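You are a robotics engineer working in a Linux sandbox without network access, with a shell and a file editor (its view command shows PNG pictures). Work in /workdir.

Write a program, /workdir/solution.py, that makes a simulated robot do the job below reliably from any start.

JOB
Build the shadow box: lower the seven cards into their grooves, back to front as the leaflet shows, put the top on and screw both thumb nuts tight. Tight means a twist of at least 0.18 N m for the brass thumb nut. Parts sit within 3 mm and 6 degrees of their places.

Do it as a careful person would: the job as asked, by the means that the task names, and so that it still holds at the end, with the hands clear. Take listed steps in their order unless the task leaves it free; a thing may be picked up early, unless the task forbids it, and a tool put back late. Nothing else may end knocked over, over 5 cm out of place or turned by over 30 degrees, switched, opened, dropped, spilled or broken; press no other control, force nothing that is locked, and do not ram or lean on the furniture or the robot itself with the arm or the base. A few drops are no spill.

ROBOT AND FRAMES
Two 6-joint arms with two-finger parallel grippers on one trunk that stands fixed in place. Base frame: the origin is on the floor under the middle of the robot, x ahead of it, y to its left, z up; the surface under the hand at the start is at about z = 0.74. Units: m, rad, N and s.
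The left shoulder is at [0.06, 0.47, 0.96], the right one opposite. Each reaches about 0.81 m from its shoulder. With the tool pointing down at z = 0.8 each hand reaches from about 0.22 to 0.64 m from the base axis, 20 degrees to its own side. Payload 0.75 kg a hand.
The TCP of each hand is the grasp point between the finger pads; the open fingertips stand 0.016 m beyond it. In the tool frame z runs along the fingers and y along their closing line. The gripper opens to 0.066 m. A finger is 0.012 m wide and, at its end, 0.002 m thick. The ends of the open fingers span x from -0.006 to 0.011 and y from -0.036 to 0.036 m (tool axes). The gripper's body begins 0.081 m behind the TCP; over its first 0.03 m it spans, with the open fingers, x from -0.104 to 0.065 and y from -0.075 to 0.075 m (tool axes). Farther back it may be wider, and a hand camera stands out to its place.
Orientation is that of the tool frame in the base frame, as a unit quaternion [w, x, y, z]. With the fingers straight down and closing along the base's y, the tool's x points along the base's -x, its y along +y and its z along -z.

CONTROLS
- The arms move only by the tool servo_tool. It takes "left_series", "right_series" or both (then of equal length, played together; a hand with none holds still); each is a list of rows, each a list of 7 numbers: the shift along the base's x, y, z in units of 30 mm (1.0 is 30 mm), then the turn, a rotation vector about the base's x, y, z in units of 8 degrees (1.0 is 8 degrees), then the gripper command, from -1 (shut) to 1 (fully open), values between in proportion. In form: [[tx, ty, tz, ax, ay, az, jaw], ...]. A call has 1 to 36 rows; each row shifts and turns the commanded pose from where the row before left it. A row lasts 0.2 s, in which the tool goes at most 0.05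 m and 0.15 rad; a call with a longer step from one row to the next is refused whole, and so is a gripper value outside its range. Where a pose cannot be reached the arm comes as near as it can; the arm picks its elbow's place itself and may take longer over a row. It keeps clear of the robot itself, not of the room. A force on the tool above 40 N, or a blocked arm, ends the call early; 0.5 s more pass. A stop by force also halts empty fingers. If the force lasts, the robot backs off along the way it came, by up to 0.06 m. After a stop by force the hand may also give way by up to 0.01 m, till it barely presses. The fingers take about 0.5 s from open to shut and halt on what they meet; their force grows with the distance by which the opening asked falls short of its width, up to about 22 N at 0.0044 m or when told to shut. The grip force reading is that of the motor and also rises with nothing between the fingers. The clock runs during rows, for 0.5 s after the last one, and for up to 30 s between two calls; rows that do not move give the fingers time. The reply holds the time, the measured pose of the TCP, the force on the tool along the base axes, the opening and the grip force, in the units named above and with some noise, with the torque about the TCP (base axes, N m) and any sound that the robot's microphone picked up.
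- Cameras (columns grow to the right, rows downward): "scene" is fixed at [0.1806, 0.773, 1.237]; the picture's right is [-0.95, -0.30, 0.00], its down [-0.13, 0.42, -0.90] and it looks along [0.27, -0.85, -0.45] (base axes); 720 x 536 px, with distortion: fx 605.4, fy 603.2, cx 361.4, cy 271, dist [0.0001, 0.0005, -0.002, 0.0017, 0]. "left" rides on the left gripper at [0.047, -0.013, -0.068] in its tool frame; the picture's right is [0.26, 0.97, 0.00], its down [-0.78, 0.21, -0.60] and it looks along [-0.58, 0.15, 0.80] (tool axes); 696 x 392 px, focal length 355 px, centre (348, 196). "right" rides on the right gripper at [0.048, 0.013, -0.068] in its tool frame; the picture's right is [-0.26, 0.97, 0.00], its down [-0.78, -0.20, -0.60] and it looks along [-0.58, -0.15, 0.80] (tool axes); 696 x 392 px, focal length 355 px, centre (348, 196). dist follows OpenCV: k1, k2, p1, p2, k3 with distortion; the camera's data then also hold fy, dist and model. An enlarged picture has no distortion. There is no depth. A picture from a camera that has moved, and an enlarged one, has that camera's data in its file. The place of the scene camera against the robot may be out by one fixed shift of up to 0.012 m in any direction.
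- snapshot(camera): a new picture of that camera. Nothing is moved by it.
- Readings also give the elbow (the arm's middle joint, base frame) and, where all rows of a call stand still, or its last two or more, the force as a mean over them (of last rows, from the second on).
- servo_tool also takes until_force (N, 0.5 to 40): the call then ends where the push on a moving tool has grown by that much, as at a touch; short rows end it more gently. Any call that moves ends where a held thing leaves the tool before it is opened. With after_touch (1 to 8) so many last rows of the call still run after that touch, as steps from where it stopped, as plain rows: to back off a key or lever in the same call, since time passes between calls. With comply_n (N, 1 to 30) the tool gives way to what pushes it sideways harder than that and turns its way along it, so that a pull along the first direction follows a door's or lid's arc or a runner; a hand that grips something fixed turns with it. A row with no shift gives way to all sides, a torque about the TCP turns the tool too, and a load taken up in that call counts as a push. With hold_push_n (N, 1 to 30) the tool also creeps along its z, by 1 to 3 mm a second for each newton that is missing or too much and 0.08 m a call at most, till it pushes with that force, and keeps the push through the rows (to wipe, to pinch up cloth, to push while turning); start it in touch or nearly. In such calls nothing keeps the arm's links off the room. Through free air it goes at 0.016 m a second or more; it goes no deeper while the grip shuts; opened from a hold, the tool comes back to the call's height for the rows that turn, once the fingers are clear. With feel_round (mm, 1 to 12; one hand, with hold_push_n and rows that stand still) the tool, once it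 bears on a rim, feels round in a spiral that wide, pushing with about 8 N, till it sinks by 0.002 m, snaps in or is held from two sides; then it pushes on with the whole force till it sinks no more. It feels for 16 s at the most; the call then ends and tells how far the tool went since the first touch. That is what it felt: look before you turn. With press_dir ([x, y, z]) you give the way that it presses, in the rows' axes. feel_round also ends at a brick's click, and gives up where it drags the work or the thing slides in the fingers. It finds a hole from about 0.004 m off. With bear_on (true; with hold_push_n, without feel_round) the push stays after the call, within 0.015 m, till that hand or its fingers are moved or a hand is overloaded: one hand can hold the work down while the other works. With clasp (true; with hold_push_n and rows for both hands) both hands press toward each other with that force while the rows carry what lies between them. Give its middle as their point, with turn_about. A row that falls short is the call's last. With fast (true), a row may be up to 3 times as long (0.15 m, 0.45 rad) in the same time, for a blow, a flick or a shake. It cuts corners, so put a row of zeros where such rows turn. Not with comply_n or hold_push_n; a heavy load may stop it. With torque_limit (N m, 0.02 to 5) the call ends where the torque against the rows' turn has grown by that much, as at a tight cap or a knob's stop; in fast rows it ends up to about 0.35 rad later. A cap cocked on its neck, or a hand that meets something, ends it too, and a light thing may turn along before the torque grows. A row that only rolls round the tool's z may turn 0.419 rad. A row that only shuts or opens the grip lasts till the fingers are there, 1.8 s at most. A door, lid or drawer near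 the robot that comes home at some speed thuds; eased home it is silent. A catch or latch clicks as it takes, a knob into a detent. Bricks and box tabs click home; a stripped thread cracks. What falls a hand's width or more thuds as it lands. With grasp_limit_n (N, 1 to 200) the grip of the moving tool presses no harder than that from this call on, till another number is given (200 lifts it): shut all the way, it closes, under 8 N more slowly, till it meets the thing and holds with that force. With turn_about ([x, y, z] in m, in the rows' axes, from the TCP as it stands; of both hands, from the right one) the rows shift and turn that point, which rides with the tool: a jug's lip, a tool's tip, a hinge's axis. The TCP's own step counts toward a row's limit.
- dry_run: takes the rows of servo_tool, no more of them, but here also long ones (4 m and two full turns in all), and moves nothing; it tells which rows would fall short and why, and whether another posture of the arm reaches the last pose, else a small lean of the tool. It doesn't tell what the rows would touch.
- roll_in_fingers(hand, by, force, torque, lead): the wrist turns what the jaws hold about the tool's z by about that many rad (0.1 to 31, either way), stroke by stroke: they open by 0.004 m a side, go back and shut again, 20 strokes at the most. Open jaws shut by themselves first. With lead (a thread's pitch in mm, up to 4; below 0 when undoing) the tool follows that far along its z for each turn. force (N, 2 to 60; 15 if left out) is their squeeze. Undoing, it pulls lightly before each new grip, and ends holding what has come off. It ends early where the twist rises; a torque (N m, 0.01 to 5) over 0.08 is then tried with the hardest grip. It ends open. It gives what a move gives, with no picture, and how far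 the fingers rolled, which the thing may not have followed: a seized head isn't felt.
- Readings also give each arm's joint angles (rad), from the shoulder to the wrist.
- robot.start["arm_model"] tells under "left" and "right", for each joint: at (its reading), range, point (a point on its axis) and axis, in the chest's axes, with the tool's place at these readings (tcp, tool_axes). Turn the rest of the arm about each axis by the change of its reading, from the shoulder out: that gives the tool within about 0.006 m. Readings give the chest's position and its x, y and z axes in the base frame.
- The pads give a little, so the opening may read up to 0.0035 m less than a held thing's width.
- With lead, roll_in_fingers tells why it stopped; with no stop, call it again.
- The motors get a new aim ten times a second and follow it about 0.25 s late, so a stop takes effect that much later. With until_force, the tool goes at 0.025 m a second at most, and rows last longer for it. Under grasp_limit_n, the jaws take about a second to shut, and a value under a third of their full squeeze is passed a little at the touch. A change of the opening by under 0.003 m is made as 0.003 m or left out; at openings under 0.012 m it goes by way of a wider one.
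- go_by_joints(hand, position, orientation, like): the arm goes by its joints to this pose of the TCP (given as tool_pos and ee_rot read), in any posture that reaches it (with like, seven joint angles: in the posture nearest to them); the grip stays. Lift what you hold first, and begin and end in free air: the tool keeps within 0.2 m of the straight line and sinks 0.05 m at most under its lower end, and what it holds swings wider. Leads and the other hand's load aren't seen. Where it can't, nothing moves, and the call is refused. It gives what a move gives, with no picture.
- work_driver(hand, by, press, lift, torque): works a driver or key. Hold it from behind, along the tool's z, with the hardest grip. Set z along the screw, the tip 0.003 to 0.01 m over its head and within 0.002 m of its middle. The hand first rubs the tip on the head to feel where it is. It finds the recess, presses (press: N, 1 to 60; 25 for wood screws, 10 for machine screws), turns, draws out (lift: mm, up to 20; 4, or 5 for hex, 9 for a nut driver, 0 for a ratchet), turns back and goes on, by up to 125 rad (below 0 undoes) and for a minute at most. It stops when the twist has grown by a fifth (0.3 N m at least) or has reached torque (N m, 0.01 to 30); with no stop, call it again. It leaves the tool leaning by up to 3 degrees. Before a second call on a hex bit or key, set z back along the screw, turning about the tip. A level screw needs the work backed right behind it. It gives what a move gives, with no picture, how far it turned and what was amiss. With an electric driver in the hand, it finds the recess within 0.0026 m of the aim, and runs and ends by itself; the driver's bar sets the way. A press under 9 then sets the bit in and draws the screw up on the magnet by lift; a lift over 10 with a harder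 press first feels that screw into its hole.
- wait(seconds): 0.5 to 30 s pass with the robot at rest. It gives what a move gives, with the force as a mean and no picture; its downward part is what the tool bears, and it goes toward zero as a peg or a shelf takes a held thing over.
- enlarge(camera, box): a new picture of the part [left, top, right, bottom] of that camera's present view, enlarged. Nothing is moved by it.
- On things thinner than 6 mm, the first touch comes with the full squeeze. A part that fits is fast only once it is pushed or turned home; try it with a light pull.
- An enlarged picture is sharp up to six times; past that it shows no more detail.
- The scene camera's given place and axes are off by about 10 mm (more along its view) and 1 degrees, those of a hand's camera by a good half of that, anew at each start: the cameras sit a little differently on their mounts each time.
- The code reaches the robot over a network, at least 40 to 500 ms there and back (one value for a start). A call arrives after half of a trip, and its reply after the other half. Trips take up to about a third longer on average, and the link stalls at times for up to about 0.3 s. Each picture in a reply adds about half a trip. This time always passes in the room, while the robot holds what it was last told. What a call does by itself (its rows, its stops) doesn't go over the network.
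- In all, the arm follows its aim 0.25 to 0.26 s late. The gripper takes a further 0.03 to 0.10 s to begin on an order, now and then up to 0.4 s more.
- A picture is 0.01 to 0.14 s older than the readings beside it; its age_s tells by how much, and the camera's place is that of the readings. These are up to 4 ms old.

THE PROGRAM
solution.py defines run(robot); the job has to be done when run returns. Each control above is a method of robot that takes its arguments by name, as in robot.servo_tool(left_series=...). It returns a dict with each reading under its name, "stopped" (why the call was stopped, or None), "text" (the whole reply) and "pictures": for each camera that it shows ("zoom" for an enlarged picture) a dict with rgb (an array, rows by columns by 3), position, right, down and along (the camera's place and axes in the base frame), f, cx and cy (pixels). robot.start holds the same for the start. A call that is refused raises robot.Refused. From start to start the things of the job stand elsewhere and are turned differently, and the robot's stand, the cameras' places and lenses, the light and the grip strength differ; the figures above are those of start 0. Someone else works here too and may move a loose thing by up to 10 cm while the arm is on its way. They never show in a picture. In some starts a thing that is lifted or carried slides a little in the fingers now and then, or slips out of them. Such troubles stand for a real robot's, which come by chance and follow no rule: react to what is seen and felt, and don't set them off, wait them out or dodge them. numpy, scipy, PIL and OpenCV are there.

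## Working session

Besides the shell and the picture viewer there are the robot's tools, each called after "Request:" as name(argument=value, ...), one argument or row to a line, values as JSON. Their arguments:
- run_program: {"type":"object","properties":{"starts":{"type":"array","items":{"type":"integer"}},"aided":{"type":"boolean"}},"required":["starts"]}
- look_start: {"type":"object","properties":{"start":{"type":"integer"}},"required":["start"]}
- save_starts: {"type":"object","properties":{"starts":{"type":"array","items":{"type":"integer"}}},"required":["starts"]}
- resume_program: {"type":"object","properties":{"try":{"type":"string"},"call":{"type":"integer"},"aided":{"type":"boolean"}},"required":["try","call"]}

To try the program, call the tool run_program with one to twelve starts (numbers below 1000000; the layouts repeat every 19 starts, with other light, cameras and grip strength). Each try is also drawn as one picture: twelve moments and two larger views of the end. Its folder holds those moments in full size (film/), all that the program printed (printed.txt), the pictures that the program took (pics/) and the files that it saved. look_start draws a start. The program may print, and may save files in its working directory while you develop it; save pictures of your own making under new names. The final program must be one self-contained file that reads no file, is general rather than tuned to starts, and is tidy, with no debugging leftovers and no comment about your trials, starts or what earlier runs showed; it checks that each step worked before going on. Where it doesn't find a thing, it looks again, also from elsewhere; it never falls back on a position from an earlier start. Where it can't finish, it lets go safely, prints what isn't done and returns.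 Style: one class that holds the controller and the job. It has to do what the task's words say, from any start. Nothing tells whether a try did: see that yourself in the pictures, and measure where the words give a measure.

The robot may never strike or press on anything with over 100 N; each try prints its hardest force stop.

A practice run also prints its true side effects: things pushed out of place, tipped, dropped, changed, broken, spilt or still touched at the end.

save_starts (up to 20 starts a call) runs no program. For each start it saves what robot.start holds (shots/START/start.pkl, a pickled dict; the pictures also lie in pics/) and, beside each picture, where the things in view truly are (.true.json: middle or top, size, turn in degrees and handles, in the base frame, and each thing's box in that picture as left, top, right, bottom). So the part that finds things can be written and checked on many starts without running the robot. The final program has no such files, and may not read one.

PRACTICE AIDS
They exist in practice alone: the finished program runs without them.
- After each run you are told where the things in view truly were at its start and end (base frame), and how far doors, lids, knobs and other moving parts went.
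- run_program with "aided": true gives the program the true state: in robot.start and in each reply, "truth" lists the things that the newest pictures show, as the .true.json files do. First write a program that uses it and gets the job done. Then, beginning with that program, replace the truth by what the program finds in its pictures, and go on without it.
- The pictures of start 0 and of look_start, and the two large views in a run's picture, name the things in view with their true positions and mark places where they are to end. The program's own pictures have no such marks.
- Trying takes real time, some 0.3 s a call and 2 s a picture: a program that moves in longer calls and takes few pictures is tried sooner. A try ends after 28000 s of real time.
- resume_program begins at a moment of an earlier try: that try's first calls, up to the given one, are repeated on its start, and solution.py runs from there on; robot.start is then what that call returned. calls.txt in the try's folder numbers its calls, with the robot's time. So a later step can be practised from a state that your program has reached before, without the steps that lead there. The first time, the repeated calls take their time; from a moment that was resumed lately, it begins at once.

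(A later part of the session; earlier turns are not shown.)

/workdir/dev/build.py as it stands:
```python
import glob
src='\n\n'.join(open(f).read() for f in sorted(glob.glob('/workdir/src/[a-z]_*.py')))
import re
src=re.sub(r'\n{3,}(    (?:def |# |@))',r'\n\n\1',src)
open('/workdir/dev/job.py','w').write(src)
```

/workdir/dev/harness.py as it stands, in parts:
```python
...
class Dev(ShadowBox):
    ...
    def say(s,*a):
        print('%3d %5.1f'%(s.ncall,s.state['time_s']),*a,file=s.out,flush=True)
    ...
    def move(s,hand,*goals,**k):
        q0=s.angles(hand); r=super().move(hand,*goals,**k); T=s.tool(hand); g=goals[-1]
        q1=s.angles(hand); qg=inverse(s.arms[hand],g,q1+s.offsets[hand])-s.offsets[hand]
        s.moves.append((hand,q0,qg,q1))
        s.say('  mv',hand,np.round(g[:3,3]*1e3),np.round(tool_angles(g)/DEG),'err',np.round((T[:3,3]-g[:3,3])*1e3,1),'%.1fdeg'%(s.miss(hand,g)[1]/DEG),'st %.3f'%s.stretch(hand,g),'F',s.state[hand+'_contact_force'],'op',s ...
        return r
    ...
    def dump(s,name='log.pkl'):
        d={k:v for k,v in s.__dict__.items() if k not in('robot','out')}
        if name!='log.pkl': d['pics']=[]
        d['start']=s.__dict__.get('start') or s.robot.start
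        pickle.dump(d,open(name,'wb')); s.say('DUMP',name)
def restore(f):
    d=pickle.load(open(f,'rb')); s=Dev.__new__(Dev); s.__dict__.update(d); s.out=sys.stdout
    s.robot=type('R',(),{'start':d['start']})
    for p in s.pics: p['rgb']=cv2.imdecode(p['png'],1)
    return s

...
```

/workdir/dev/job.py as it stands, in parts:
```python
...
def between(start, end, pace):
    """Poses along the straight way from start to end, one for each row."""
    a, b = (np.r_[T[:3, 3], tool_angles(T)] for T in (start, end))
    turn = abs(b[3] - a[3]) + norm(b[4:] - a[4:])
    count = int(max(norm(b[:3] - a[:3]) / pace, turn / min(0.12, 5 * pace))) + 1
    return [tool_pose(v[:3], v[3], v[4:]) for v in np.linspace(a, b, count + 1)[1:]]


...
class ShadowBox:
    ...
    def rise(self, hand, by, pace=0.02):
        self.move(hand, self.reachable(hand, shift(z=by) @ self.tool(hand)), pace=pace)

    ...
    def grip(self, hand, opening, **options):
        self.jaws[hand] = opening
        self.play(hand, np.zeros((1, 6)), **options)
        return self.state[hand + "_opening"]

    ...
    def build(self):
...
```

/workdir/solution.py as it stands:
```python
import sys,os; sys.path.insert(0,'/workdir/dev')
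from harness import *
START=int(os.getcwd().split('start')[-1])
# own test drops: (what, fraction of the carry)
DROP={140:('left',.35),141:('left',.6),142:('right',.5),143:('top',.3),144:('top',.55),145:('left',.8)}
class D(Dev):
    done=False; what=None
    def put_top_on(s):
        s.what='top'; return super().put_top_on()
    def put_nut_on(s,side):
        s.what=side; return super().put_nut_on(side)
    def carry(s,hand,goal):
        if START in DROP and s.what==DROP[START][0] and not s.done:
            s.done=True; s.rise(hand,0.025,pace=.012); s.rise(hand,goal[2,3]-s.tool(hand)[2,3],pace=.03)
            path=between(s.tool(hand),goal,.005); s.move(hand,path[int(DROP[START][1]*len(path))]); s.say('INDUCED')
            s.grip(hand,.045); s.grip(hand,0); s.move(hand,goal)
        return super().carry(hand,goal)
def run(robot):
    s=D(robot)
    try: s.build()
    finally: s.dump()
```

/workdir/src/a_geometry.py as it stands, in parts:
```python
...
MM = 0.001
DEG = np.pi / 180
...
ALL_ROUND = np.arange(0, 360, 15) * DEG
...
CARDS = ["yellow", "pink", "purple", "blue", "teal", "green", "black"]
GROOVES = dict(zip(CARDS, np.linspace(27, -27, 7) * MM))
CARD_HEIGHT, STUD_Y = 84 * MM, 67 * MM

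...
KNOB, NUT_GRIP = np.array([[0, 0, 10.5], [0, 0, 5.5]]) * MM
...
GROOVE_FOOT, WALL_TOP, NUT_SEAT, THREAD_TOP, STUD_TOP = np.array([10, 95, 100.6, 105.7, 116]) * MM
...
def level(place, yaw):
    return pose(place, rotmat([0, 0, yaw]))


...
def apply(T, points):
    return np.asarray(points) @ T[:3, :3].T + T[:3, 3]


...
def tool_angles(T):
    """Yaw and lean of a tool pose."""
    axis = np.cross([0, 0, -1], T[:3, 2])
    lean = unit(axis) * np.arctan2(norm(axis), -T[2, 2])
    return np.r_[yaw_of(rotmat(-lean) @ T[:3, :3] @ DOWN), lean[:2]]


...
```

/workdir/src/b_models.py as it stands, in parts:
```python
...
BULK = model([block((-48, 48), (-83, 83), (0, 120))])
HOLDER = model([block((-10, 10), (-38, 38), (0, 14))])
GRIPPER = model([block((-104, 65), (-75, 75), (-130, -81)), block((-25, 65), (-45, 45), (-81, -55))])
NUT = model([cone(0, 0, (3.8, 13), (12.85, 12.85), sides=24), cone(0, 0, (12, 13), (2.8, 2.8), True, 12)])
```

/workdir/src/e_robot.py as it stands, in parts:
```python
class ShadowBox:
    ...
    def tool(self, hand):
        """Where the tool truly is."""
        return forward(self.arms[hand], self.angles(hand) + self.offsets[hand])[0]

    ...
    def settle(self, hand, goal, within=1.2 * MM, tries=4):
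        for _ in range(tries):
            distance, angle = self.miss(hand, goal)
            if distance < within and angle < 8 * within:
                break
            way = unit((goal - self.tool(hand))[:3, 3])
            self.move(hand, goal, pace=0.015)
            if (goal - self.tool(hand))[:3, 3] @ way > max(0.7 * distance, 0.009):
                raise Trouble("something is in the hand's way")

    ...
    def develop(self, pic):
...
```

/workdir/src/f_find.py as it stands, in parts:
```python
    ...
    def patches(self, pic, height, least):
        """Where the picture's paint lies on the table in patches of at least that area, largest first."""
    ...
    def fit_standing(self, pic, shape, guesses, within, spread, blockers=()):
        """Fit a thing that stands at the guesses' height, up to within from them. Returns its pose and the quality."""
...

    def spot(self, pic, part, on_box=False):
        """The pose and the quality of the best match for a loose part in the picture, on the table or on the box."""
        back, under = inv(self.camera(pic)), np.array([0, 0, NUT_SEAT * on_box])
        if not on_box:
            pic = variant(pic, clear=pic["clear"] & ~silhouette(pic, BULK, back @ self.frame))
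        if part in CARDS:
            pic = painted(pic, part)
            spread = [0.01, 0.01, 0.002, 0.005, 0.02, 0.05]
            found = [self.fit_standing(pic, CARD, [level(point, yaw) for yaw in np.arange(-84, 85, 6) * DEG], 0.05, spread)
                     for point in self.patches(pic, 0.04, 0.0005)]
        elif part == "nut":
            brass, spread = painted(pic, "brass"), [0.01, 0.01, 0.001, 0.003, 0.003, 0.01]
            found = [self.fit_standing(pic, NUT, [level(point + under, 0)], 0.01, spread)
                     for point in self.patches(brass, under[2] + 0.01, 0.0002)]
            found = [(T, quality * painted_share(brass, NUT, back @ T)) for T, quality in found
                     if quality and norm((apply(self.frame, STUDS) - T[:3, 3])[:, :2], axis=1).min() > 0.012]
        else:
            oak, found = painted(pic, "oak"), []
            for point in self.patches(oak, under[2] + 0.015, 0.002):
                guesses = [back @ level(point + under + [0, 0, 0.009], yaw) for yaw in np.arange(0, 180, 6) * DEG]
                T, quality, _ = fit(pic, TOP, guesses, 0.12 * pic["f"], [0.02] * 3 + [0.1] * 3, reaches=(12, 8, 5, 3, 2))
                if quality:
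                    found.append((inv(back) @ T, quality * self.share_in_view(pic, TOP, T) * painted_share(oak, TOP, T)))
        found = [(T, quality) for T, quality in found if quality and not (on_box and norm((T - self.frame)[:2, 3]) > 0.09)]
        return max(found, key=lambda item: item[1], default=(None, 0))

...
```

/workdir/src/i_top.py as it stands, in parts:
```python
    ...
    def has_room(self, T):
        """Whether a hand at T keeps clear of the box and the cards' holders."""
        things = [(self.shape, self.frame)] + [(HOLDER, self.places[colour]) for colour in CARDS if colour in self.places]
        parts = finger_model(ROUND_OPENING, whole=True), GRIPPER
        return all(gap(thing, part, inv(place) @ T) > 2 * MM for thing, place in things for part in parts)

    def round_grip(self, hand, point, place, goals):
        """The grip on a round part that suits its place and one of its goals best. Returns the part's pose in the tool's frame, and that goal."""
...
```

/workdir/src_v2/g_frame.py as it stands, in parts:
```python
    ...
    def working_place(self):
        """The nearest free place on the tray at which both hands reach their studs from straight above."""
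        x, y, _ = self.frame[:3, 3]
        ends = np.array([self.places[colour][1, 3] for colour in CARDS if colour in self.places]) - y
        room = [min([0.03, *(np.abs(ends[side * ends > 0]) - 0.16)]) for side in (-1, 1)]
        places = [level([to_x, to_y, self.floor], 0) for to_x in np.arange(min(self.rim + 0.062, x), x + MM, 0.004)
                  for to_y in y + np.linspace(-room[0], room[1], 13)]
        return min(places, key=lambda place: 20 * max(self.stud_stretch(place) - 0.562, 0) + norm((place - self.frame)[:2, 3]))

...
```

View /workdir/pics/a.png

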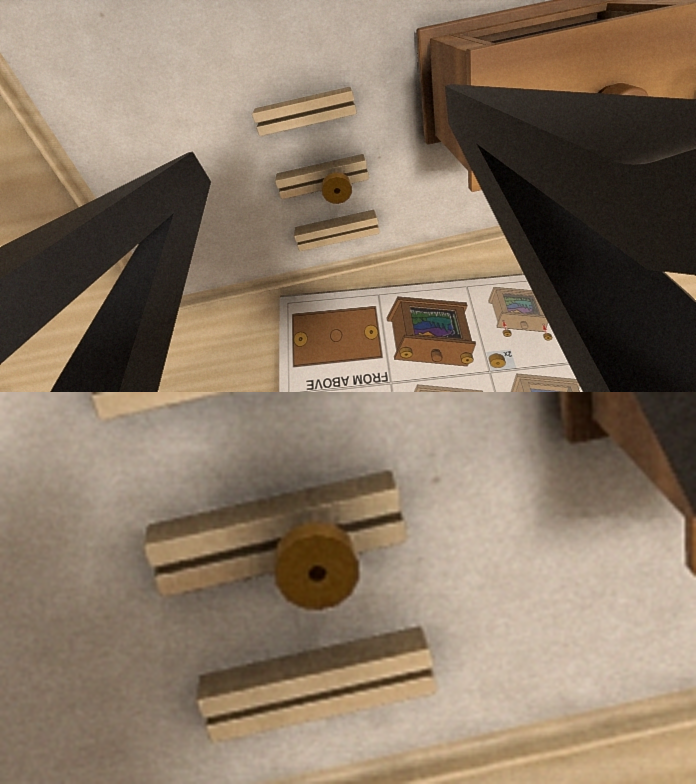

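```bash
cd /workdir && cp -r src src_v3 && python3 - <<'EOF'
import re
def sub(f,a,b):
    s=open(f).read(); assert s.count(a)==1,(f,a,s.count(a)); open(f,'w').write(s.replace(a,b))
sub('src/e_robot.py','if (goal - self.tool(hand))[:3, 3] @ way > max(0.7 * distance, 0.009):','if distance > 0.009 and (goal - self.tool(hand))[:3, 3] @ way > max(0.7 * distance, 0.009):')
sub('src/a_geometry.py','CARD_HEIGHT, STUD_Y = 84 * MM, 67 * MM','CARD_HEIGHT, HOLDER_HEIGHT, STUD_Y = 84 * MM, 16 * MM, 67 * MM')
sub('src/b_models.py','(-38, 38), (0, 14))','(-38, 38), (0, HOLDER_HEIGHT / MM))')
sub('src/f_find.py','''            found = [self.fit_standing(pic, NUT, [level(point + under, 0)], 0.01, spread)
                     for point in self.patches(brass, under[2] + 0.01, 0.0002)]
''','''            points = [point + under for point in self.patches(brass, under[2] + 0.01, 0.0002)]
            points += [point + [0, 0, HOLDER_HEIGHT] for point in self.patches(brass, HOLDER_HEIGHT + 0.01, 0.0002)
                       if any((np.abs(apply(inv(holder), point)[:2]) < [0.013, 0.04]).all() for holder in self.holders())]
            found = [self.fit_standing(pic, NUT, [level(point, 0)], 0.01, spread) for point in points]
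''')
sub('src/f_find.py','''    def spot(self, pic, part, on_box=False):
        """The pose and the quality of the best match for a loose part in the picture, on the table or on the box."""''','''    def holders(self):
        return [self.places[colour] for colour in CARDS if colour in self.places]

    def spot(self, pic, part, on_box=False):
        """The pose and the quality of the best match for a loose part in the picture, on the table or on the box."""''')
sub('src/i_top.py','[(HOLDER, self.places[colour]) for colour in CARDS if colour in self.places]','[(HOLDER, place) for place in self.holders()]')
sub('src/g_frame.py','np.array([self.places[colour][1, 3] for colour in CARDS if colour in self.places]) - y','np.array([place[1, 3] for place in self.holders()]) - y')
EOF
python3 dev/build.py; cat > /tmp/h2.py <<'EOF'
import sys; sys.path.insert(0,'/workdir/dev')
from harness import *
s=restore('/workdir/runs/040_start140/log.pkl'); s.note=lambda *a:None
print([ (h[:3,3]*1e3).round() for h in s.holders()], s.floor)
for p in s.pics:
    if p['call'] in (269,271,285,301):
        s.frame=p['frame']; pic=s.develop(dict(p))
        T,q=s.spot(pic,'nut'); print(p['call'],q,T[:3,3]*1e3)
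nut=level(T[:3,3],0)
ends=[s.frame@level([0,-STUD_Y,STUD_TOP+.015],t) for t in ALL_ROUND]
held,end=s.round_grip('right',NUT_GRIP,nut,ends); print(tool_angles(nut@inv(held))/DEG)
EOF
python3 /tmp/h2.py
```

```text
[array([529., 197., 742.]), array([352., 196., 744.]), array([ 475., -180.,  743.]), array([470., 196., 743.]), array([ 536., -179.,  743.]), array([410., 196., 743.]), array([ 416., -180.,  743.])] 0.7432466933264509
269 0.4085958020766838 [ 491.57 -161.98  743.27]
271 0.8498340743306982 [ 481.36 -169.03  759.06]
285 0.8161141196639458 [ 481.04 -168.72  759.11]
301 0.8653152060248938 [ 481.71 -168.74  759.09]
[-15.   0.   0.]
```

```bash
cd /workdir; ls runs/040_start146 runs/040_start146/film | head -40
```

```text
runs/040_start146:
calls.txt
film
film.png
log.pkl
log.txt
pics
printed.txt
solution.py

runs/040_start146/film:
00_0s.png
01_41s.png
02_65s.png
03_99s.png
04_131s.png
05_189s.png
06_243s.png
07_341s.png
08_426s.png
09_584s.png
10_685s.png
11_776s.png
```

View /workdir/runs/040_start146/film.png

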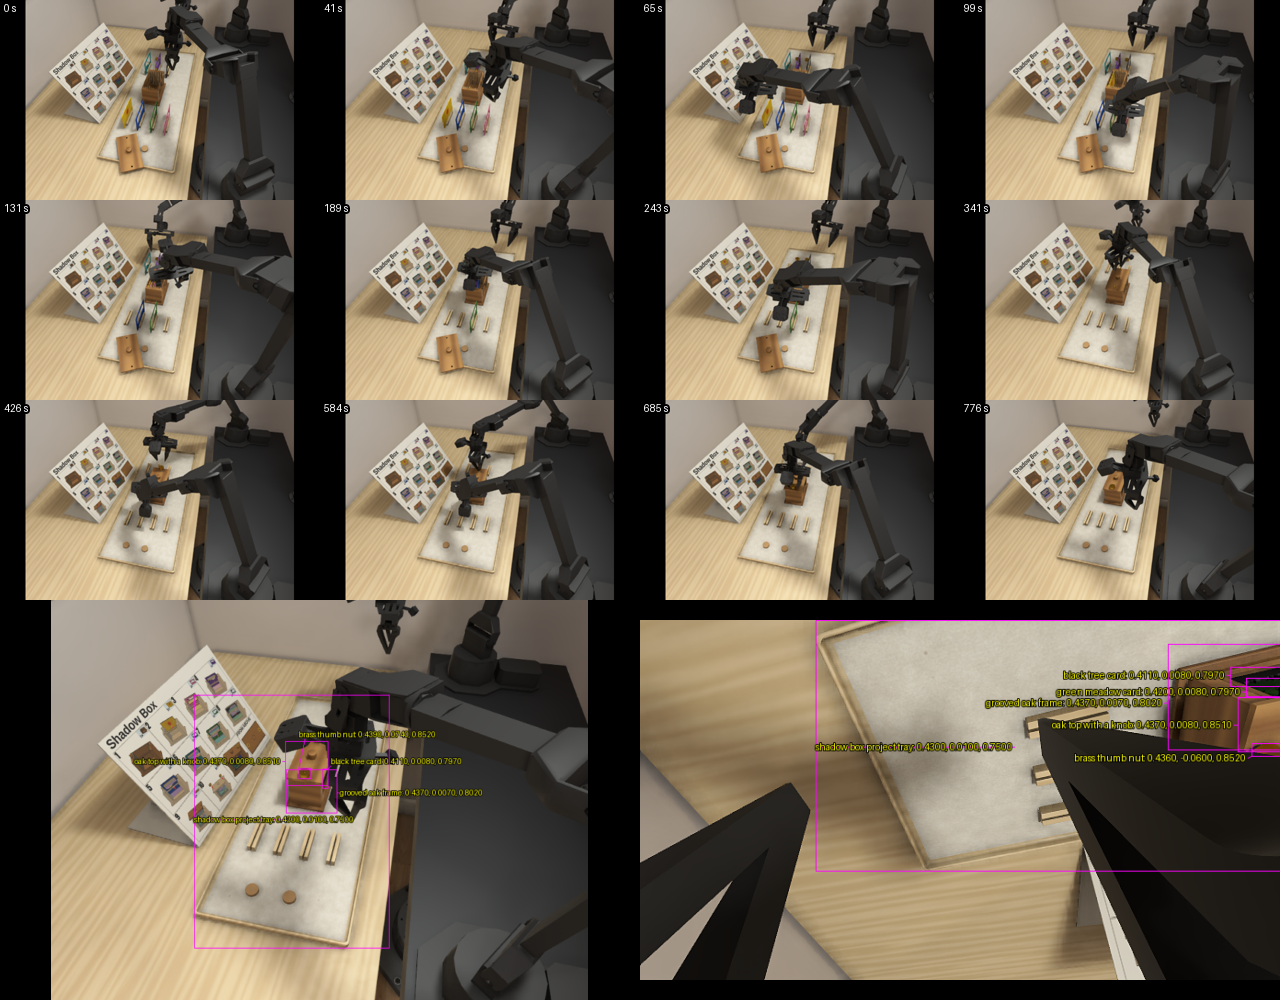

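```bash
cd /workdir && cat > dev/devtest.py <<'EOF'
import sys,os; sys.path.insert(0,'/workdir/dev')
from harness import *
START=int(os.getcwd().split('start')[-1])
DROP={159:('left',.35),160:('right',.4)}
class D(Dev):
    done=False; what=None
    def put_nut_on(s,side):
        s.what=side; return super().put_nut_on(side)
    def carry(s,hand,goal):
        if START in DROP and s.what==DROP[START][0] and not s.done:
            s.done=True; s.rise(hand,0.025,pace=.012); s.rise(hand,goal[2,3]-s.tool(hand)[2,3],pace=.03)
            path=between(s.tool(hand),goal,.005); s.move(hand,path[int(DROP[START][1]*len(path))]); s.say('INDUCED')
            s.grip(hand,.045); s.grip(hand,0); s.move(hand,goal)
        return super().carry(hand,goal)
    def report(s,tag):
        r=s.robot.snapshot(camera='scene')
        s.say('TRUTH',tag,[{k:v for k,v in t.items() if k in('middle','turn','turned','turn_deg','turned_deg') or 'turn' in k} for t in r.get('truth',[]) if 'nut' in t['name'] or 'frame' in t['name']])
    def firm_up(s,hand):
        s.report('before firm '+hand); r=super().firm_up(hand); s.report('after firm '+hand); return r
    def tighten(s,hand):
        super().tighten(hand); s.report('after tighten '+hand)
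    def clear_hands(s,h):
        super().clear_hands(h); s.report('end')
def run(robot):
    s=D(robot)
    try: s.build()
    finally: s.dump()
EOF
python3 dev/build.py; cp dev/devtest.py solution.py; python3 -c "
import json,glob
f=sorted(glob.glob('shots/0/pics/*scene*.true.json'))[0]; print(open(f).read()[:900])"
```

```text
{"time_s": 0.0, "things": [{"name": "black tree card", "centre": [0.46, -0.23, 0.787], "size": [0.118, 0.002, 0.084], "yaw": -90.0, "tilt": 0, "foot_top_z": [0.745, 0.829], "box": [364, 214, 382, 277]}, {"name": "green meadow card", "centre": [0.455, 0.145, 0.787], "size": [0.118, 0.002, 0.084], "yaw": -90.0, "tilt": 0, "foot_top_z": [0.745, 0.829], "box": [285, 303, 320, 397]}, {"name": "teal pine wood card", "centre": [0.58, -0.23, 0.787], "size": [0.118, 0.002, 0.084], "yaw": -90.0, "tilt": 0, "foot_top_z": [0.745, 0.829], "box": [301, 208, 325, 248]}, {"name": "blue hill card", "centre": [0.515, 0.145, 0.787], "size": [0.118, 0.002, 0.084], "yaw": -90.0, "tilt": 0, "foot_top_z": [0.745, 0.829], "box": [242, 297, 283, 389]}, {"name": "purple mountain card", "centre": [0.52, -0.23, 0.787], "size": [0.118, 0.002, 0.084], "yaw": -90.0, "tilt": 0, "foot_top_z": [0.745, 0.829], "box": [333
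```

Request:
run_program(
  starts=[152,153,154,155,156,157,158,159,160,162,166,169],
  aided=true,
)

```text
start 152: the program ran to its end; ended at 829 s after 507 calls; force stops 0; side effects: none; picture: runs/041_start152/film.png
truly, at the start (base frame, m): black tree card middle [0.46, -0.23, 0.787], turned -90.0 degrees; green meadow card middle [0.455, 0.145, 0.787], turned -90.0 degrees; teal pine wood card middle [0.58, -0.23, 0.787], turned -90.0 degrees; blue hill card middle [0.515, 0.145, 0.787], turned -90.0 degrees; purple mountain card middle [0.52, -0.23, 0.787], turned -90.0 degrees; pink cloud card middle [0.395, 0.145, 0.787], turned -90.0 degrees; yellow sun card middle [0.575, 0.145, 0.787], turned -90.0 degrees; oak top with a knob middle [0.477, 0.315, 0.766], turned 17.0 degrees; brass thumb nut middle [0.555, -0.35, 0.751], turned 90.0 degrees; brass thumb nut middle [0.495, -0.331, 0.751], turned 154.0 degrees; grooved oak frame middle [0.499, -0.04, 0.802], turned -90.0 degrees; shadow box project tray middle [0.48, -0.04, 0.75], turned -90.0 degrees
truly, at the end (base frame, m): black tree card middle [0.47, -0.041, 0.797], turned -90.0 degrees; green meadow card middle [0.479, -0.04, 0.797], turned -90.0 degrees; teal pine wood card middle [0.488, -0.041, 0.797], turned -90.0 degrees; blue hill card middle [0.497, -0.04, 0.797], turned -90.0 degrees; oak top with a knob middle [0.497, -0.041, 0.851], turned -90.0 degrees; brass thumb nut middle [0.496, 0.026, 0.852], turned 71.0 degrees; brass thumb nut middle [0.497, -0.108, 0.852], turned 115.0 degrees; grooved oak frame middle [0.496, -0.041, 0.802], turned -90.0 degrees; shadow box project tray middle [0.48, -0.04, 0.75], turned -90.0 degrees
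The right nut is down and bore 0.26 N m.
The left nut is down and bore 0.34 N m.
The shadow box is built.

start 153: the program ran to its end; ended at 973 s after 481 calls; force stops 0; side effects: none; picture: runs/041_start153/film.png
truly, at the start (base frame, m): black tree card middle [0.51, -0.18, 0.787], turned -90.0 degrees; green meadow card middle [0.505, 0.195, 0.787], turned -90.0 degrees; teal pine wood card middle [0.63, -0.18, 0.787], turned -90.0 degrees; blue hill card middle [0.565, 0.195, 0.787], turned -90.0 degrees; purple mountain card middle [0.57, -0.18, 0.787], turned -90.0 degrees; pink cloud card middle [0.445, 0.195, 0.787], turned -90.0 degrees; yellow sun card middle [0.625, 0.195, 0.787], turned -90.0 degrees; oak top with a knob middle [0.505, 0.377, 0.767], turned -41.0 degrees; brass thumb nut middle [0.605, -0.3, 0.751], turned 90.0 degrees; brass thumb nut middle [0.535, -0.3, 0.751], turned 90.0 degrees
truly, at the end (base frame, m): black tree card middle [0.523, 0.006, 0.797], turned -90.0 degrees; green meadow card middle [0.532, 0.007, 0.797], turned -90.0 degrees; teal pine wood card middle [0.541, 0.007, 0.797], turned -90.0 degrees; blue hill card middle [0.55, 0.006, 0.797], turned -90.0 degrees; purple mountain card middle [0.559, 0.006, 0.797], turned -90.0 degrees; oak top with a knob middle [0.55, 0.007, 0.851], turned -90.0 degrees; brass thumb nut middle [0.549, -0.06, 0.852], turned 48.0 degrees; brass thumb nut middle [0.55, 0.074, 0.852], turned 97.0 degrees; grooved oak frame middle [0.549, 0.007, 0.802], turned -90.0 degrees; shadow box project tray middle [0.53, 0.01, 0.75], turned -90.0 degrees
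The right nut is down and bore 0.31 N m.
The left nut is down and bore 0.30 N m.
The shadow box is built.

start 154: the program ran to its end; ended at 931 s after 541 calls; force stops 0; side effects: none; picture: runs/041_start154/film.png
truly, at the start (base frame, m): black tree card middle [0.46, -0.18, 0.787], turned -90.0 degrees; green meadow card middle [0.455, 0.195, 0.787], turned -90.0 degrees; teal pine wood card middle [0.58, -0.18, 0.787], turned -90.0 degrees; blue hill card middle [0.515, 0.195, 0.787], turned -90.0 degrees; purple mountain card middle [0.52, -0.18, 0.787], turned -90.0 degrees; pink cloud card middle [0.395, 0.195, 0.787], turned -90.0 degrees; yellow sun card middle [0.575, 0.195, 0.787], turned -90.0 degrees; oak top with a knob middle [0.374, 0.352, 0.767], turned 17.0 degrees; brass thumb nut middle [0.555, -0.3, 0.751], turned 90.0 degrees; brass thumb nut middle [0.478, -0.32, 0.751], turned 27.0 degrees; grooved oak frame middle [0.5, 0.01, 0.802], turned -90.0 degrees; shadow box project tray middle [0.48, 0.01, 0.75], turned -90.0 degrees
truly, at the end (base frame, m): black tree card middle [0.473, 0.011, 0.797], turned -91.0 degrees; green meadow card middle [0.482, 0.011, 0.797], turned -91.0 degrees; teal pine wood card middle [0.491, 0.01, 0.797], turned -91.0 degrees; oak top with a knob middle [0.5, 0.009, 0.851], turned -90.0 degrees; brass thumb nut middle [0.5, 0.077, 0.852], turned 91.0 degrees; brass thumb nut middle [0.499, -0.057, 0.852], turned -63.0 degrees; grooved oak frame middle [0.499, 0.01, 0.802], turned -91.0 degrees; shadow box project tray middle [0.481, 0.01, 0.75], turned -90.0 degrees
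Trouble with putting the top on: it has slipped out of the fingers.
The right nut is down and bore 0.35 N m.
The left nut is down and bore 0.28 N m.
The shadow box is built.

start 155: the program ran to its end; ended at 771 s after 486 calls; force stops 0; side effects: none; picture: runs/041_start155/film.png
truly, at the start (base frame, m): black tree card middle [0.46, -0.18, 0.787], turned -90.0 degrees; green meadow card middle [0.455, 0.195, 0.787], turned -90.0 degrees; teal pine wood card middle [0.58, -0.18, 0.787], turned -90.0 degrees; blue hill card middle [0.515, 0.195, 0.787], turned -90.0 degrees; purple mountain card middle [0.52, -0.18, 0.787], turned -90.0 degrees; pink cloud card middle [0.395, 0.195, 0.787], turned -90.0 degrees; yellow sun card middle [0.575, 0.195, 0.787], turned -90.0 degrees; oak top with a knob middle [0.559, 0.397, 0.767], turned -112.0 degrees; brass thumb nut middle [0.537, -0.308, 0.751], turned 68.0 degrees; brass thumb nut middle [0.485, -0.3, 0.751], turned 90.0 degrees; grooved oak frame middle [0.499, 0.01, 0.802], turned -90.0 degrees; shadow box project tray middle [0.48, 0.01, 0.75], turned -90.0 degrees
truly, at the end (base frame, m): black tree card middle [0.474, 0.009, 0.797], turned -90.0 degrees; green meadow card middle [0.483, 0.009, 0.797], turned -90.0 degrees; teal pine wood card middle [0.492, 0.008, 0.797], turned -90.0 degrees; oak top with a knob middle [0.501, 0.009, 0.851], turned -90.0 degrees; brass thumb nut middle [0.501, -0.058, 0.852], turned 40.0 degrees; brass thumb nut middle [0.501, 0.076, 0.852], turned 115.0 degrees; grooved oak frame middle [0.501, 0.009, 0.802], turned -90.0 degrees; shadow box project tray middle [0.48, 0.01, 0.75], turned -90.0 degrees
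The right nut is down and bore 0.29 N m.
The left nut is down and bore 0.27 N m.
The shadow box is built.

start 156: the program ran to its end; ended at 768 s after 503 calls; force stops 0; side effects: none; picture: runs/041_start156/film.png
truly, at the start (base frame, m): black tree card middle [0.46, -0.18, 0.787], turned -90.0 degrees; green meadow card middle [0.455, 0.195, 0.787], turned -90.0 degrees; teal pine wood card middle [0.58, -0.18, 0.787], turned -90.0 degrees; blue hill card middle [0.515, 0.195, 0.787], turned -90.0 degrees; purple mountain card middle [0.52, -0.18, 0.787], turned -90.0 degrees; pink cloud card middle [0.395, 0.195, 0.787], turned -90.0 degrees; yellow sun card middle [0.575, 0.195, 0.787], turned -90.0 degrees; oak top with a knob middle [0.58, 0.313, 0.766], turned -179.0 degrees; brass thumb nut middle [0.565, -0.317, 0.751], turned -16.0 degrees; brass thumb nut middle [0.485, -0.3, 0.751], turned 90.0 degrees; grooved oak frame middle [0.499, 0.01, 0.802], turned -90.0 degrees; shadow box project tray middle [0.48, 0.01, 0.75], turned -90.0 degrees
truly, at the end (base frame, m): black tree card middle [0.475, 0.011, 0.797], turned -90.0 degrees; green meadow card middle [0.484, 0.011, 0.797], turned -90.0 degrees; teal pine wood card middle [0.493, 0.01, 0.797], turned -90.0 degrees; oak top with a knob middle [0.502, 0.009, 0.851], turned 91.0 degrees; brass thumb nut middle [0.502, 0.077, 0.852], turned 2.0 degrees; brass thumb nut middle [0.502, -0.057, 0.852], turned 58.0 degrees; grooved oak frame middle [0.501, 0.01, 0.802], turned -90.0 degrees; shadow box project tray middle [0.48, 0.01, 0.75], turned -90.0 degrees
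The right nut is down and bore 0.31 N m.
The left nut is down and bore 0.27 N m.
The shadow box is built.

start 157: the program ran to its end; ended at 895 s after 570 calls; force stops 0; side effects: none; picture: runs/041_start157/film.png
truly, at the start (base frame, m): black tree card middle [0.46, -0.18, 0.787], turned -90.0 degrees; green meadow card middle [0.455, 0.195, 0.787], turned -90.0 degrees; teal pine wood card middle [0.58, -0.18, 0.787], turned -90.0 degrees; blue hill card middle [0.515, 0.195, 0.787], turned -90.0 degrees; purple mountain card middle [0.52, -0.18, 0.787], turned -90.0 degrees; pink cloud card middle [0.395, 0.195, 0.787], turned -90.0 degrees; yellow sun card middle [0.575, 0.195, 0.787], turned -90.0 degrees; oak top with a knob middle [0.552, 0.403, 0.767], turned -144.0 degrees; brass thumb nut middle [0.555, -0.3, 0.751], turned 90.0 degrees; brass thumb nut middle [0.485, -0.3, 0.751], turned 90.0 degrees; grooved oak frame middle [0.5, 0.01, 0.802], turned -90.0 degrees; shadow box project tray middle [0.48, 0.01, 0.75], turned -90.0 degrees
truly, at the end (base frame, m): black tree card middle [0.475, 0.008, 0.797], turned -90.0 degrees; green meadow card middle [0.485, 0.008, 0.797], turned -90.0 degrees; teal pine wood card middle [0.494, 0.008, 0.797], turned -90.0 degrees; oak top with a knob middle [0.502, 0.007, 0.851], turned -90.0 degrees; brass thumb nut middle [0.502, -0.059, 0.852], turned -17.0 degrees; brass thumb nut middle [0.503, 0.075, 0.852], turned 86.0 degrees; grooved oak frame middle [0.502, 0.008, 0.802], turned -90.0 degrees; shadow box project tray middle [0.48, 0.01, 0.75], turned -90.0 degrees
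Trouble with tightening the right nut: the nut is not at the fingers.
The right nut is down and bore 0.26 N m.
The left nut is down and bore 0.30 N m.
The shadow box is built.

start 158: the program ran to its end; ended at 755 s after 470 calls; force stops 0; side effects: none; picture: runs/041_start158/film.png
truly, at the start (base frame, m): black tree card middle [0.36, -0.18, 0.787], turned -90.0 degrees; green meadow card middle [0.355, 0.195, 0.787], turned -90.0 degrees; teal pine wood card middle [0.48, -0.18, 0.787], turned -90.0 degrees; blue hill card middle [0.415, 0.195, 0.787], turned -90.0 degrees; purple mountain card middle [0.42, -0.18, 0.787], turned -90.0 degrees; pink cloud card middle [0.295, 0.195, 0.787], turned -90.0 degrees; yellow sun card middle [0.475, 0.195, 0.787], turned -90.0 degrees; oak top with a knob middle [0.431, 0.401, 0.767], turned 107.0 degrees; brass thumb nut middle [0.455, -0.3, 0.751], turned 90.0 degrees; brass thumb nut middle [0.385, -0.3, 0.751], turned 90.0 degrees; grooved oak frame middle [0.399, 0.01, 0.802], turned -90.0 degrees; shadow box project tray middle [0.38, 0.01, 0.75], turned -90.0 degrees; shadow box leaflet middle [0.708, 0.051, 0.873], turned -95.0 degrees
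truly, at the end (base frame, m): black tree card middle [0.366, 0.006, 0.797], turned -94.0 degrees; green meadow card middle [0.376, 0.006, 0.797], turned -94.0 degrees; teal pine wood card middle [0.385, 0.005, 0.797], turned -94.0 degrees; oak top with a knob middle [0.393, 0.005, 0.851], turned 87.0 degrees; brass thumb nut middle [0.389, -0.062, 0.852], turned 67.0 degrees; brass thumb nut middle [0.398, 0.071, 0.852], turned 128.0 degrees; grooved oak frame middle [0.393, 0.004, 0.802], turned -94.0 degrees; shadow box project tray middle [0.38, 0.01, 0.75], turned -90.0 degrees
The right nut is down and bore 0.31 N m.
The left nut is down and bore 0.30 N m.
The shadow box is built.

start 159: the program ran to its end; ended at 811 s after 462 calls; force stops 0; side effects: none; picture: runs/041_start159/film.png
truly, at the start (base frame, m): black tree card middle [0.41, -0.18, 0.787], turned -90.0 degrees; green meadow card middle [0.405, 0.195, 0.787], turned -90.0 degrees; teal pine wood card middle [0.53, -0.18, 0.787], turned -90.0 degrees; blue hill card middle [0.465, 0.195, 0.787], turned -90.0 degrees; purple mountain card middle [0.47, -0.18, 0.787], turned -90.0 degrees; pink cloud card middle [0.345, 0.195, 0.787], turned -90.0 degrees; yellow sun card middle [0.525, 0.195, 0.787], turned -90.0 degrees; oak top with a knob middle [0.379, 0.382, 0.765], turned 44.0 degrees; brass thumb nut middle [0.505, -0.3, 0.751], turned 90.0 degrees; brass thumb nut middle [0.435, -0.3, 0.751], turned 90.0 degrees; grooved oak frame middle [0.45, 0.01, 0.802], turned -90.0 degrees; shadow box project tray middle [0.43, 0.01, 0.75], turned -90.0 degrees; shadow box leaflet middle [0.736, -0.07, 0.873], turned -100.0 degrees
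truly, at the end (base frame, m): black tree card middle [0.401, -0.001, 0.797], turned -93.0 degrees; green meadow card middle [0.41, -0.001, 0.797], turned -93.0 degrees; teal pine wood card middle [0.419, -0.002, 0.797], turned -93.0 degrees; blue hill card middle [0.428, -0.002, 0.797], turned -93.0 degrees; oak top with a knob middle [0.428, -0.001, 0.851], turned 87.0 degrees; brass thumb nut middle [0.425, -0.069, 0.852], turned 68.0 degrees; brass thumb nut middle [0.432, 0.065, 0.852], turned 78.0 degrees; grooved oak frame middle [0.428, -0.002, 0.802], turned -93.0 degrees; shadow box project tray middle [0.43, 0.01, 0.75], turned -90.0 degrees
Trouble with putting the left nut on: it has slipped out of the fingers.
The right nut is down and bore 0.31 N m.
The left nut is down and bore 0.26 N m.
The shadow box is built.

start 160: the program ran to its end; ended at 944 s after 582 calls; force stops 0; side effects: none; picture: runs/041_start160/film.png
truly, at the start (base frame, m): black tree card middle [0.46, -0.18, 0.787], turned -90.0 degrees; green meadow card middle [0.455, 0.195, 0.787], turned -90.0 degrees; teal pine wood card middle [0.58, -0.18, 0.787], turned -90.0 degrees; blue hill card middle [0.515, 0.195, 0.787], turned -90.0 degrees; purple mountain card middle [0.52, -0.18, 0.787], turned -90.0 degrees; pink cloud card middle [0.395, 0.195, 0.787], turned -90.0 degrees; yellow sun card middle [0.575, 0.195, 0.787], turned -90.0 degrees; oak top with a knob middle [0.588, 0.368, 0.767], turned 174.0 degrees; brass thumb nut middle [0.571, -0.312, 0.751], turned -27.0 degrees; brass thumb nut middle [0.485, -0.3, 0.751], turned 90.0 degrees; grooved oak frame middle [0.5, 0.01, 0.802], turned -90.0 degrees; shadow box project tray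 middle [0.48, 0.01, 0.75], turned -90.0 degrees
truly, at the end (base frame, m): black tree card middle [0.472, 0.008, 0.797], turned -91.0 degrees; green meadow card middle [0.481, 0.008, 0.797], turned -91.0 degrees; teal pine wood card middle [0.49, 0.007, 0.797], turned -91.0 degrees; oak top with a knob middle [0.499, 0.008, 0.851], turned 90.0 degrees; brass thumb nut middle [0.5, 0.074, 0.852], turned -17.0 degrees; brass thumb nut middle [0.498, -0.06, 0.852], turned 68.0 degrees; grooved oak frame middle [0.499, 0.007, 0.802], turned -91.0 degrees; shadow box project tray middle [0.48, 0.01, 0.75], turned -90.0 degrees
Trouble with putting the top on: it does not lie on the frame.
Trouble with putting the right nut on: it has slipped out of the fingers.
The right nut is down and bore 0.30 N m.
The left nut is down and bore 0.33 N m.
The shadow box is built.

start 162: the program ran to its end; ended at 896 s after 539 calls; force stops 0; side effects: none; picture: runs/041_start162/film.png
truly, at the start (base frame, m): black tree card middle [0.51, -0.18, 0.787], turned -90.0 degrees; green meadow card middle [0.505, 0.195, 0.787], turned -90.0 degrees; teal pine wood card middle [0.63, -0.18, 0.787], turned -90.0 degrees; blue hill card middle [0.565, 0.195, 0.787], turned -90.0 degrees; purple mountain card middle [0.57, -0.18, 0.787], turned -90.0 degrees; pink cloud card middle [0.445, 0.195, 0.787], turned -90.0 degrees; yellow sun card middle [0.625, 0.195, 0.787], turned -90.0 degrees; oak top with a knob middle [0.477, 0.325, 0.763], turned 2.0 degrees; brass thumb nut middle [0.588, -0.32, 0.751], turned 67.0 degrees; brass thumb nut middle [0.535, -0.3, 0.751], turned 90.0 degrees; grooved oak frame middle [0.55, 0.01, 0.802], turned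 -90.0 degrees; shadow box project tray middle [0.53, 0.01, 0.75], turned -90.0 degrees
truly, at the end (base frame, m): black tree card middle [0.523, 0.009, 0.797], turned -90.0 degrees; green meadow card middle [0.532, 0.009, 0.797], turned -90.0 degrees; teal pine wood card middle [0.541, 0.009, 0.797], turned -90.0 degrees; oak top with a knob middle [0.549, 0.008, 0.851], turned -90.0 degrees; brass thumb nut middle [0.549, -0.058, 0.852], turned 7.0 degrees; brass thumb nut middle [0.55, 0.076, 0.852], turned 70.0 degrees; grooved oak frame middle [0.549, 0.009, 0.802], turned -90.0 degrees; shadow box project tray middle [0.53, 0.01, 0.75], turned -90.0 degrees
The right nut is down and bore 0.34 N m.
The left nut is down and bore 0.34 N m.
The shadow box is built.

start 166: the program ran to its end; ended at 995 s after 603 calls; force stops 0; side effects: none; picture: runs/041_start166/film.png
truly, at the start (base frame, m): black tree card middle [0.51, -0.23, 0.787], turned -90.0 degrees; green meadow card middle [0.505, 0.145, 0.787], turned -90.0 degrees; teal pine wood card middle [0.63, -0.23, 0.787], turned -90.0 degrees; blue hill card middle [0.565, 0.145, 0.787], turned -90.0 degrees; purple mountain card middle [0.57, -0.23, 0.787], turned -90.0 degrees; pink cloud card middle [0.445, 0.145, 0.787], turned -90.0 degrees; yellow sun card middle [0.625, 0.145, 0.787], turned -90.0 degrees; oak top with a knob middle [0.432, 0.289, 0.766], turned -12.0 degrees; brass thumb nut middle [0.585, -0.356, 0.751], turned 146.0 degrees; brass thumb nut middle [0.535, -0.35, 0.751], turned 90.0 degrees; grooved oak frame middle [0.55, -0.04, 0.802], turned -90.0 degrees
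truly, at the end (base frame, m): black tree card middle [0.523, -0.041, 0.797], turned -90.0 degrees; green meadow card middle [0.532, -0.041, 0.797], turned -90.0 degrees; teal pine wood card middle [0.541, -0.041, 0.797], turned -90.0 degrees; blue hill card middle [0.55, -0.041, 0.797], turned -90.0 degrees; oak top with a knob middle [0.549, -0.039, 0.851], turned -90.0 degrees; brass thumb nut middle [0.549, 0.027, 0.852], turned 92.0 degrees; brass thumb nut middle [0.55, -0.107, 0.852], turned 69.0 degrees; grooved oak frame middle [0.549, -0.04, 0.802], turned -90.0 degrees; shadow box project tray middle [0.53, -0.04, 0.75], turned -90.0 degrees
The right nut is down and bore 0.32 N m.
The left nut is down and bore 0.33 N m.
The shadow box is built.

start 169: the program ran to its end; ended at 754 s after 458 calls; force stops 0; side effects: none; picture: runs/041_start169/film.png
truly, at the start (base frame, m): black tree card middle [0.41, -0.28, 0.787], turned -90.0 degrees; green meadow card middle [0.405, 0.095, 0.787], turned -90.0 degrees; teal pine wood card middle [0.53, -0.28, 0.787], turned -90.0 degrees; blue hill card middle [0.465, 0.095, 0.787], turned -90.0 degrees; purple mountain card middle [0.47, -0.28, 0.787], turned -90.0 degrees; pink cloud card middle [0.345, 0.095, 0.787], turned -90.0 degrees; yellow sun card middle [0.525, 0.095, 0.787], turned -90.0 degrees; oak top with a knob middle [0.435, 0.288, 0.767], turned -173.0 degrees; brass thumb nut middle [0.493, -0.414, 0.751], turned -142.0 degrees; brass thumb nut middle [0.428, -0.412, 0.751], turned 4.0 degrees; grooved oak frame middle [0.449, -0.09, 0.802], turned -90.0 degrees; shadow box project tray middle [0.43, -0.09, 0.75], turned -90.0 degrees
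truly, at the end (base frame, m): black tree card middle [0.423, -0.087, 0.797], turned -90.0 degrees; green meadow card middle [0.432, -0.088, 0.797], turned -90.0 degrees; teal pine wood card middle [0.441, -0.087, 0.797], turned -90.0 degrees; blue hill card middle [0.449, -0.088, 0.797], turned -90.0 degrees; oak top with a knob middle [0.45, -0.088, 0.851], turned 90.0 degrees; brass thumb nut middle [0.449, -0.155, 0.852], turned -169.0 degrees; brass thumb nut middle [0.45, -0.021, 0.852], turned -62.0 degrees; grooved oak frame middle [0.449, -0.088, 0.802], turned -90.0 degrees; shadow box project tray middle [0.43, -0.09, 0.75], turned -90.0 degrees
The right nut is down and bore 0.32 N m.
The left nut is down and bore 0.30 N m.
The shadow box is built.
```

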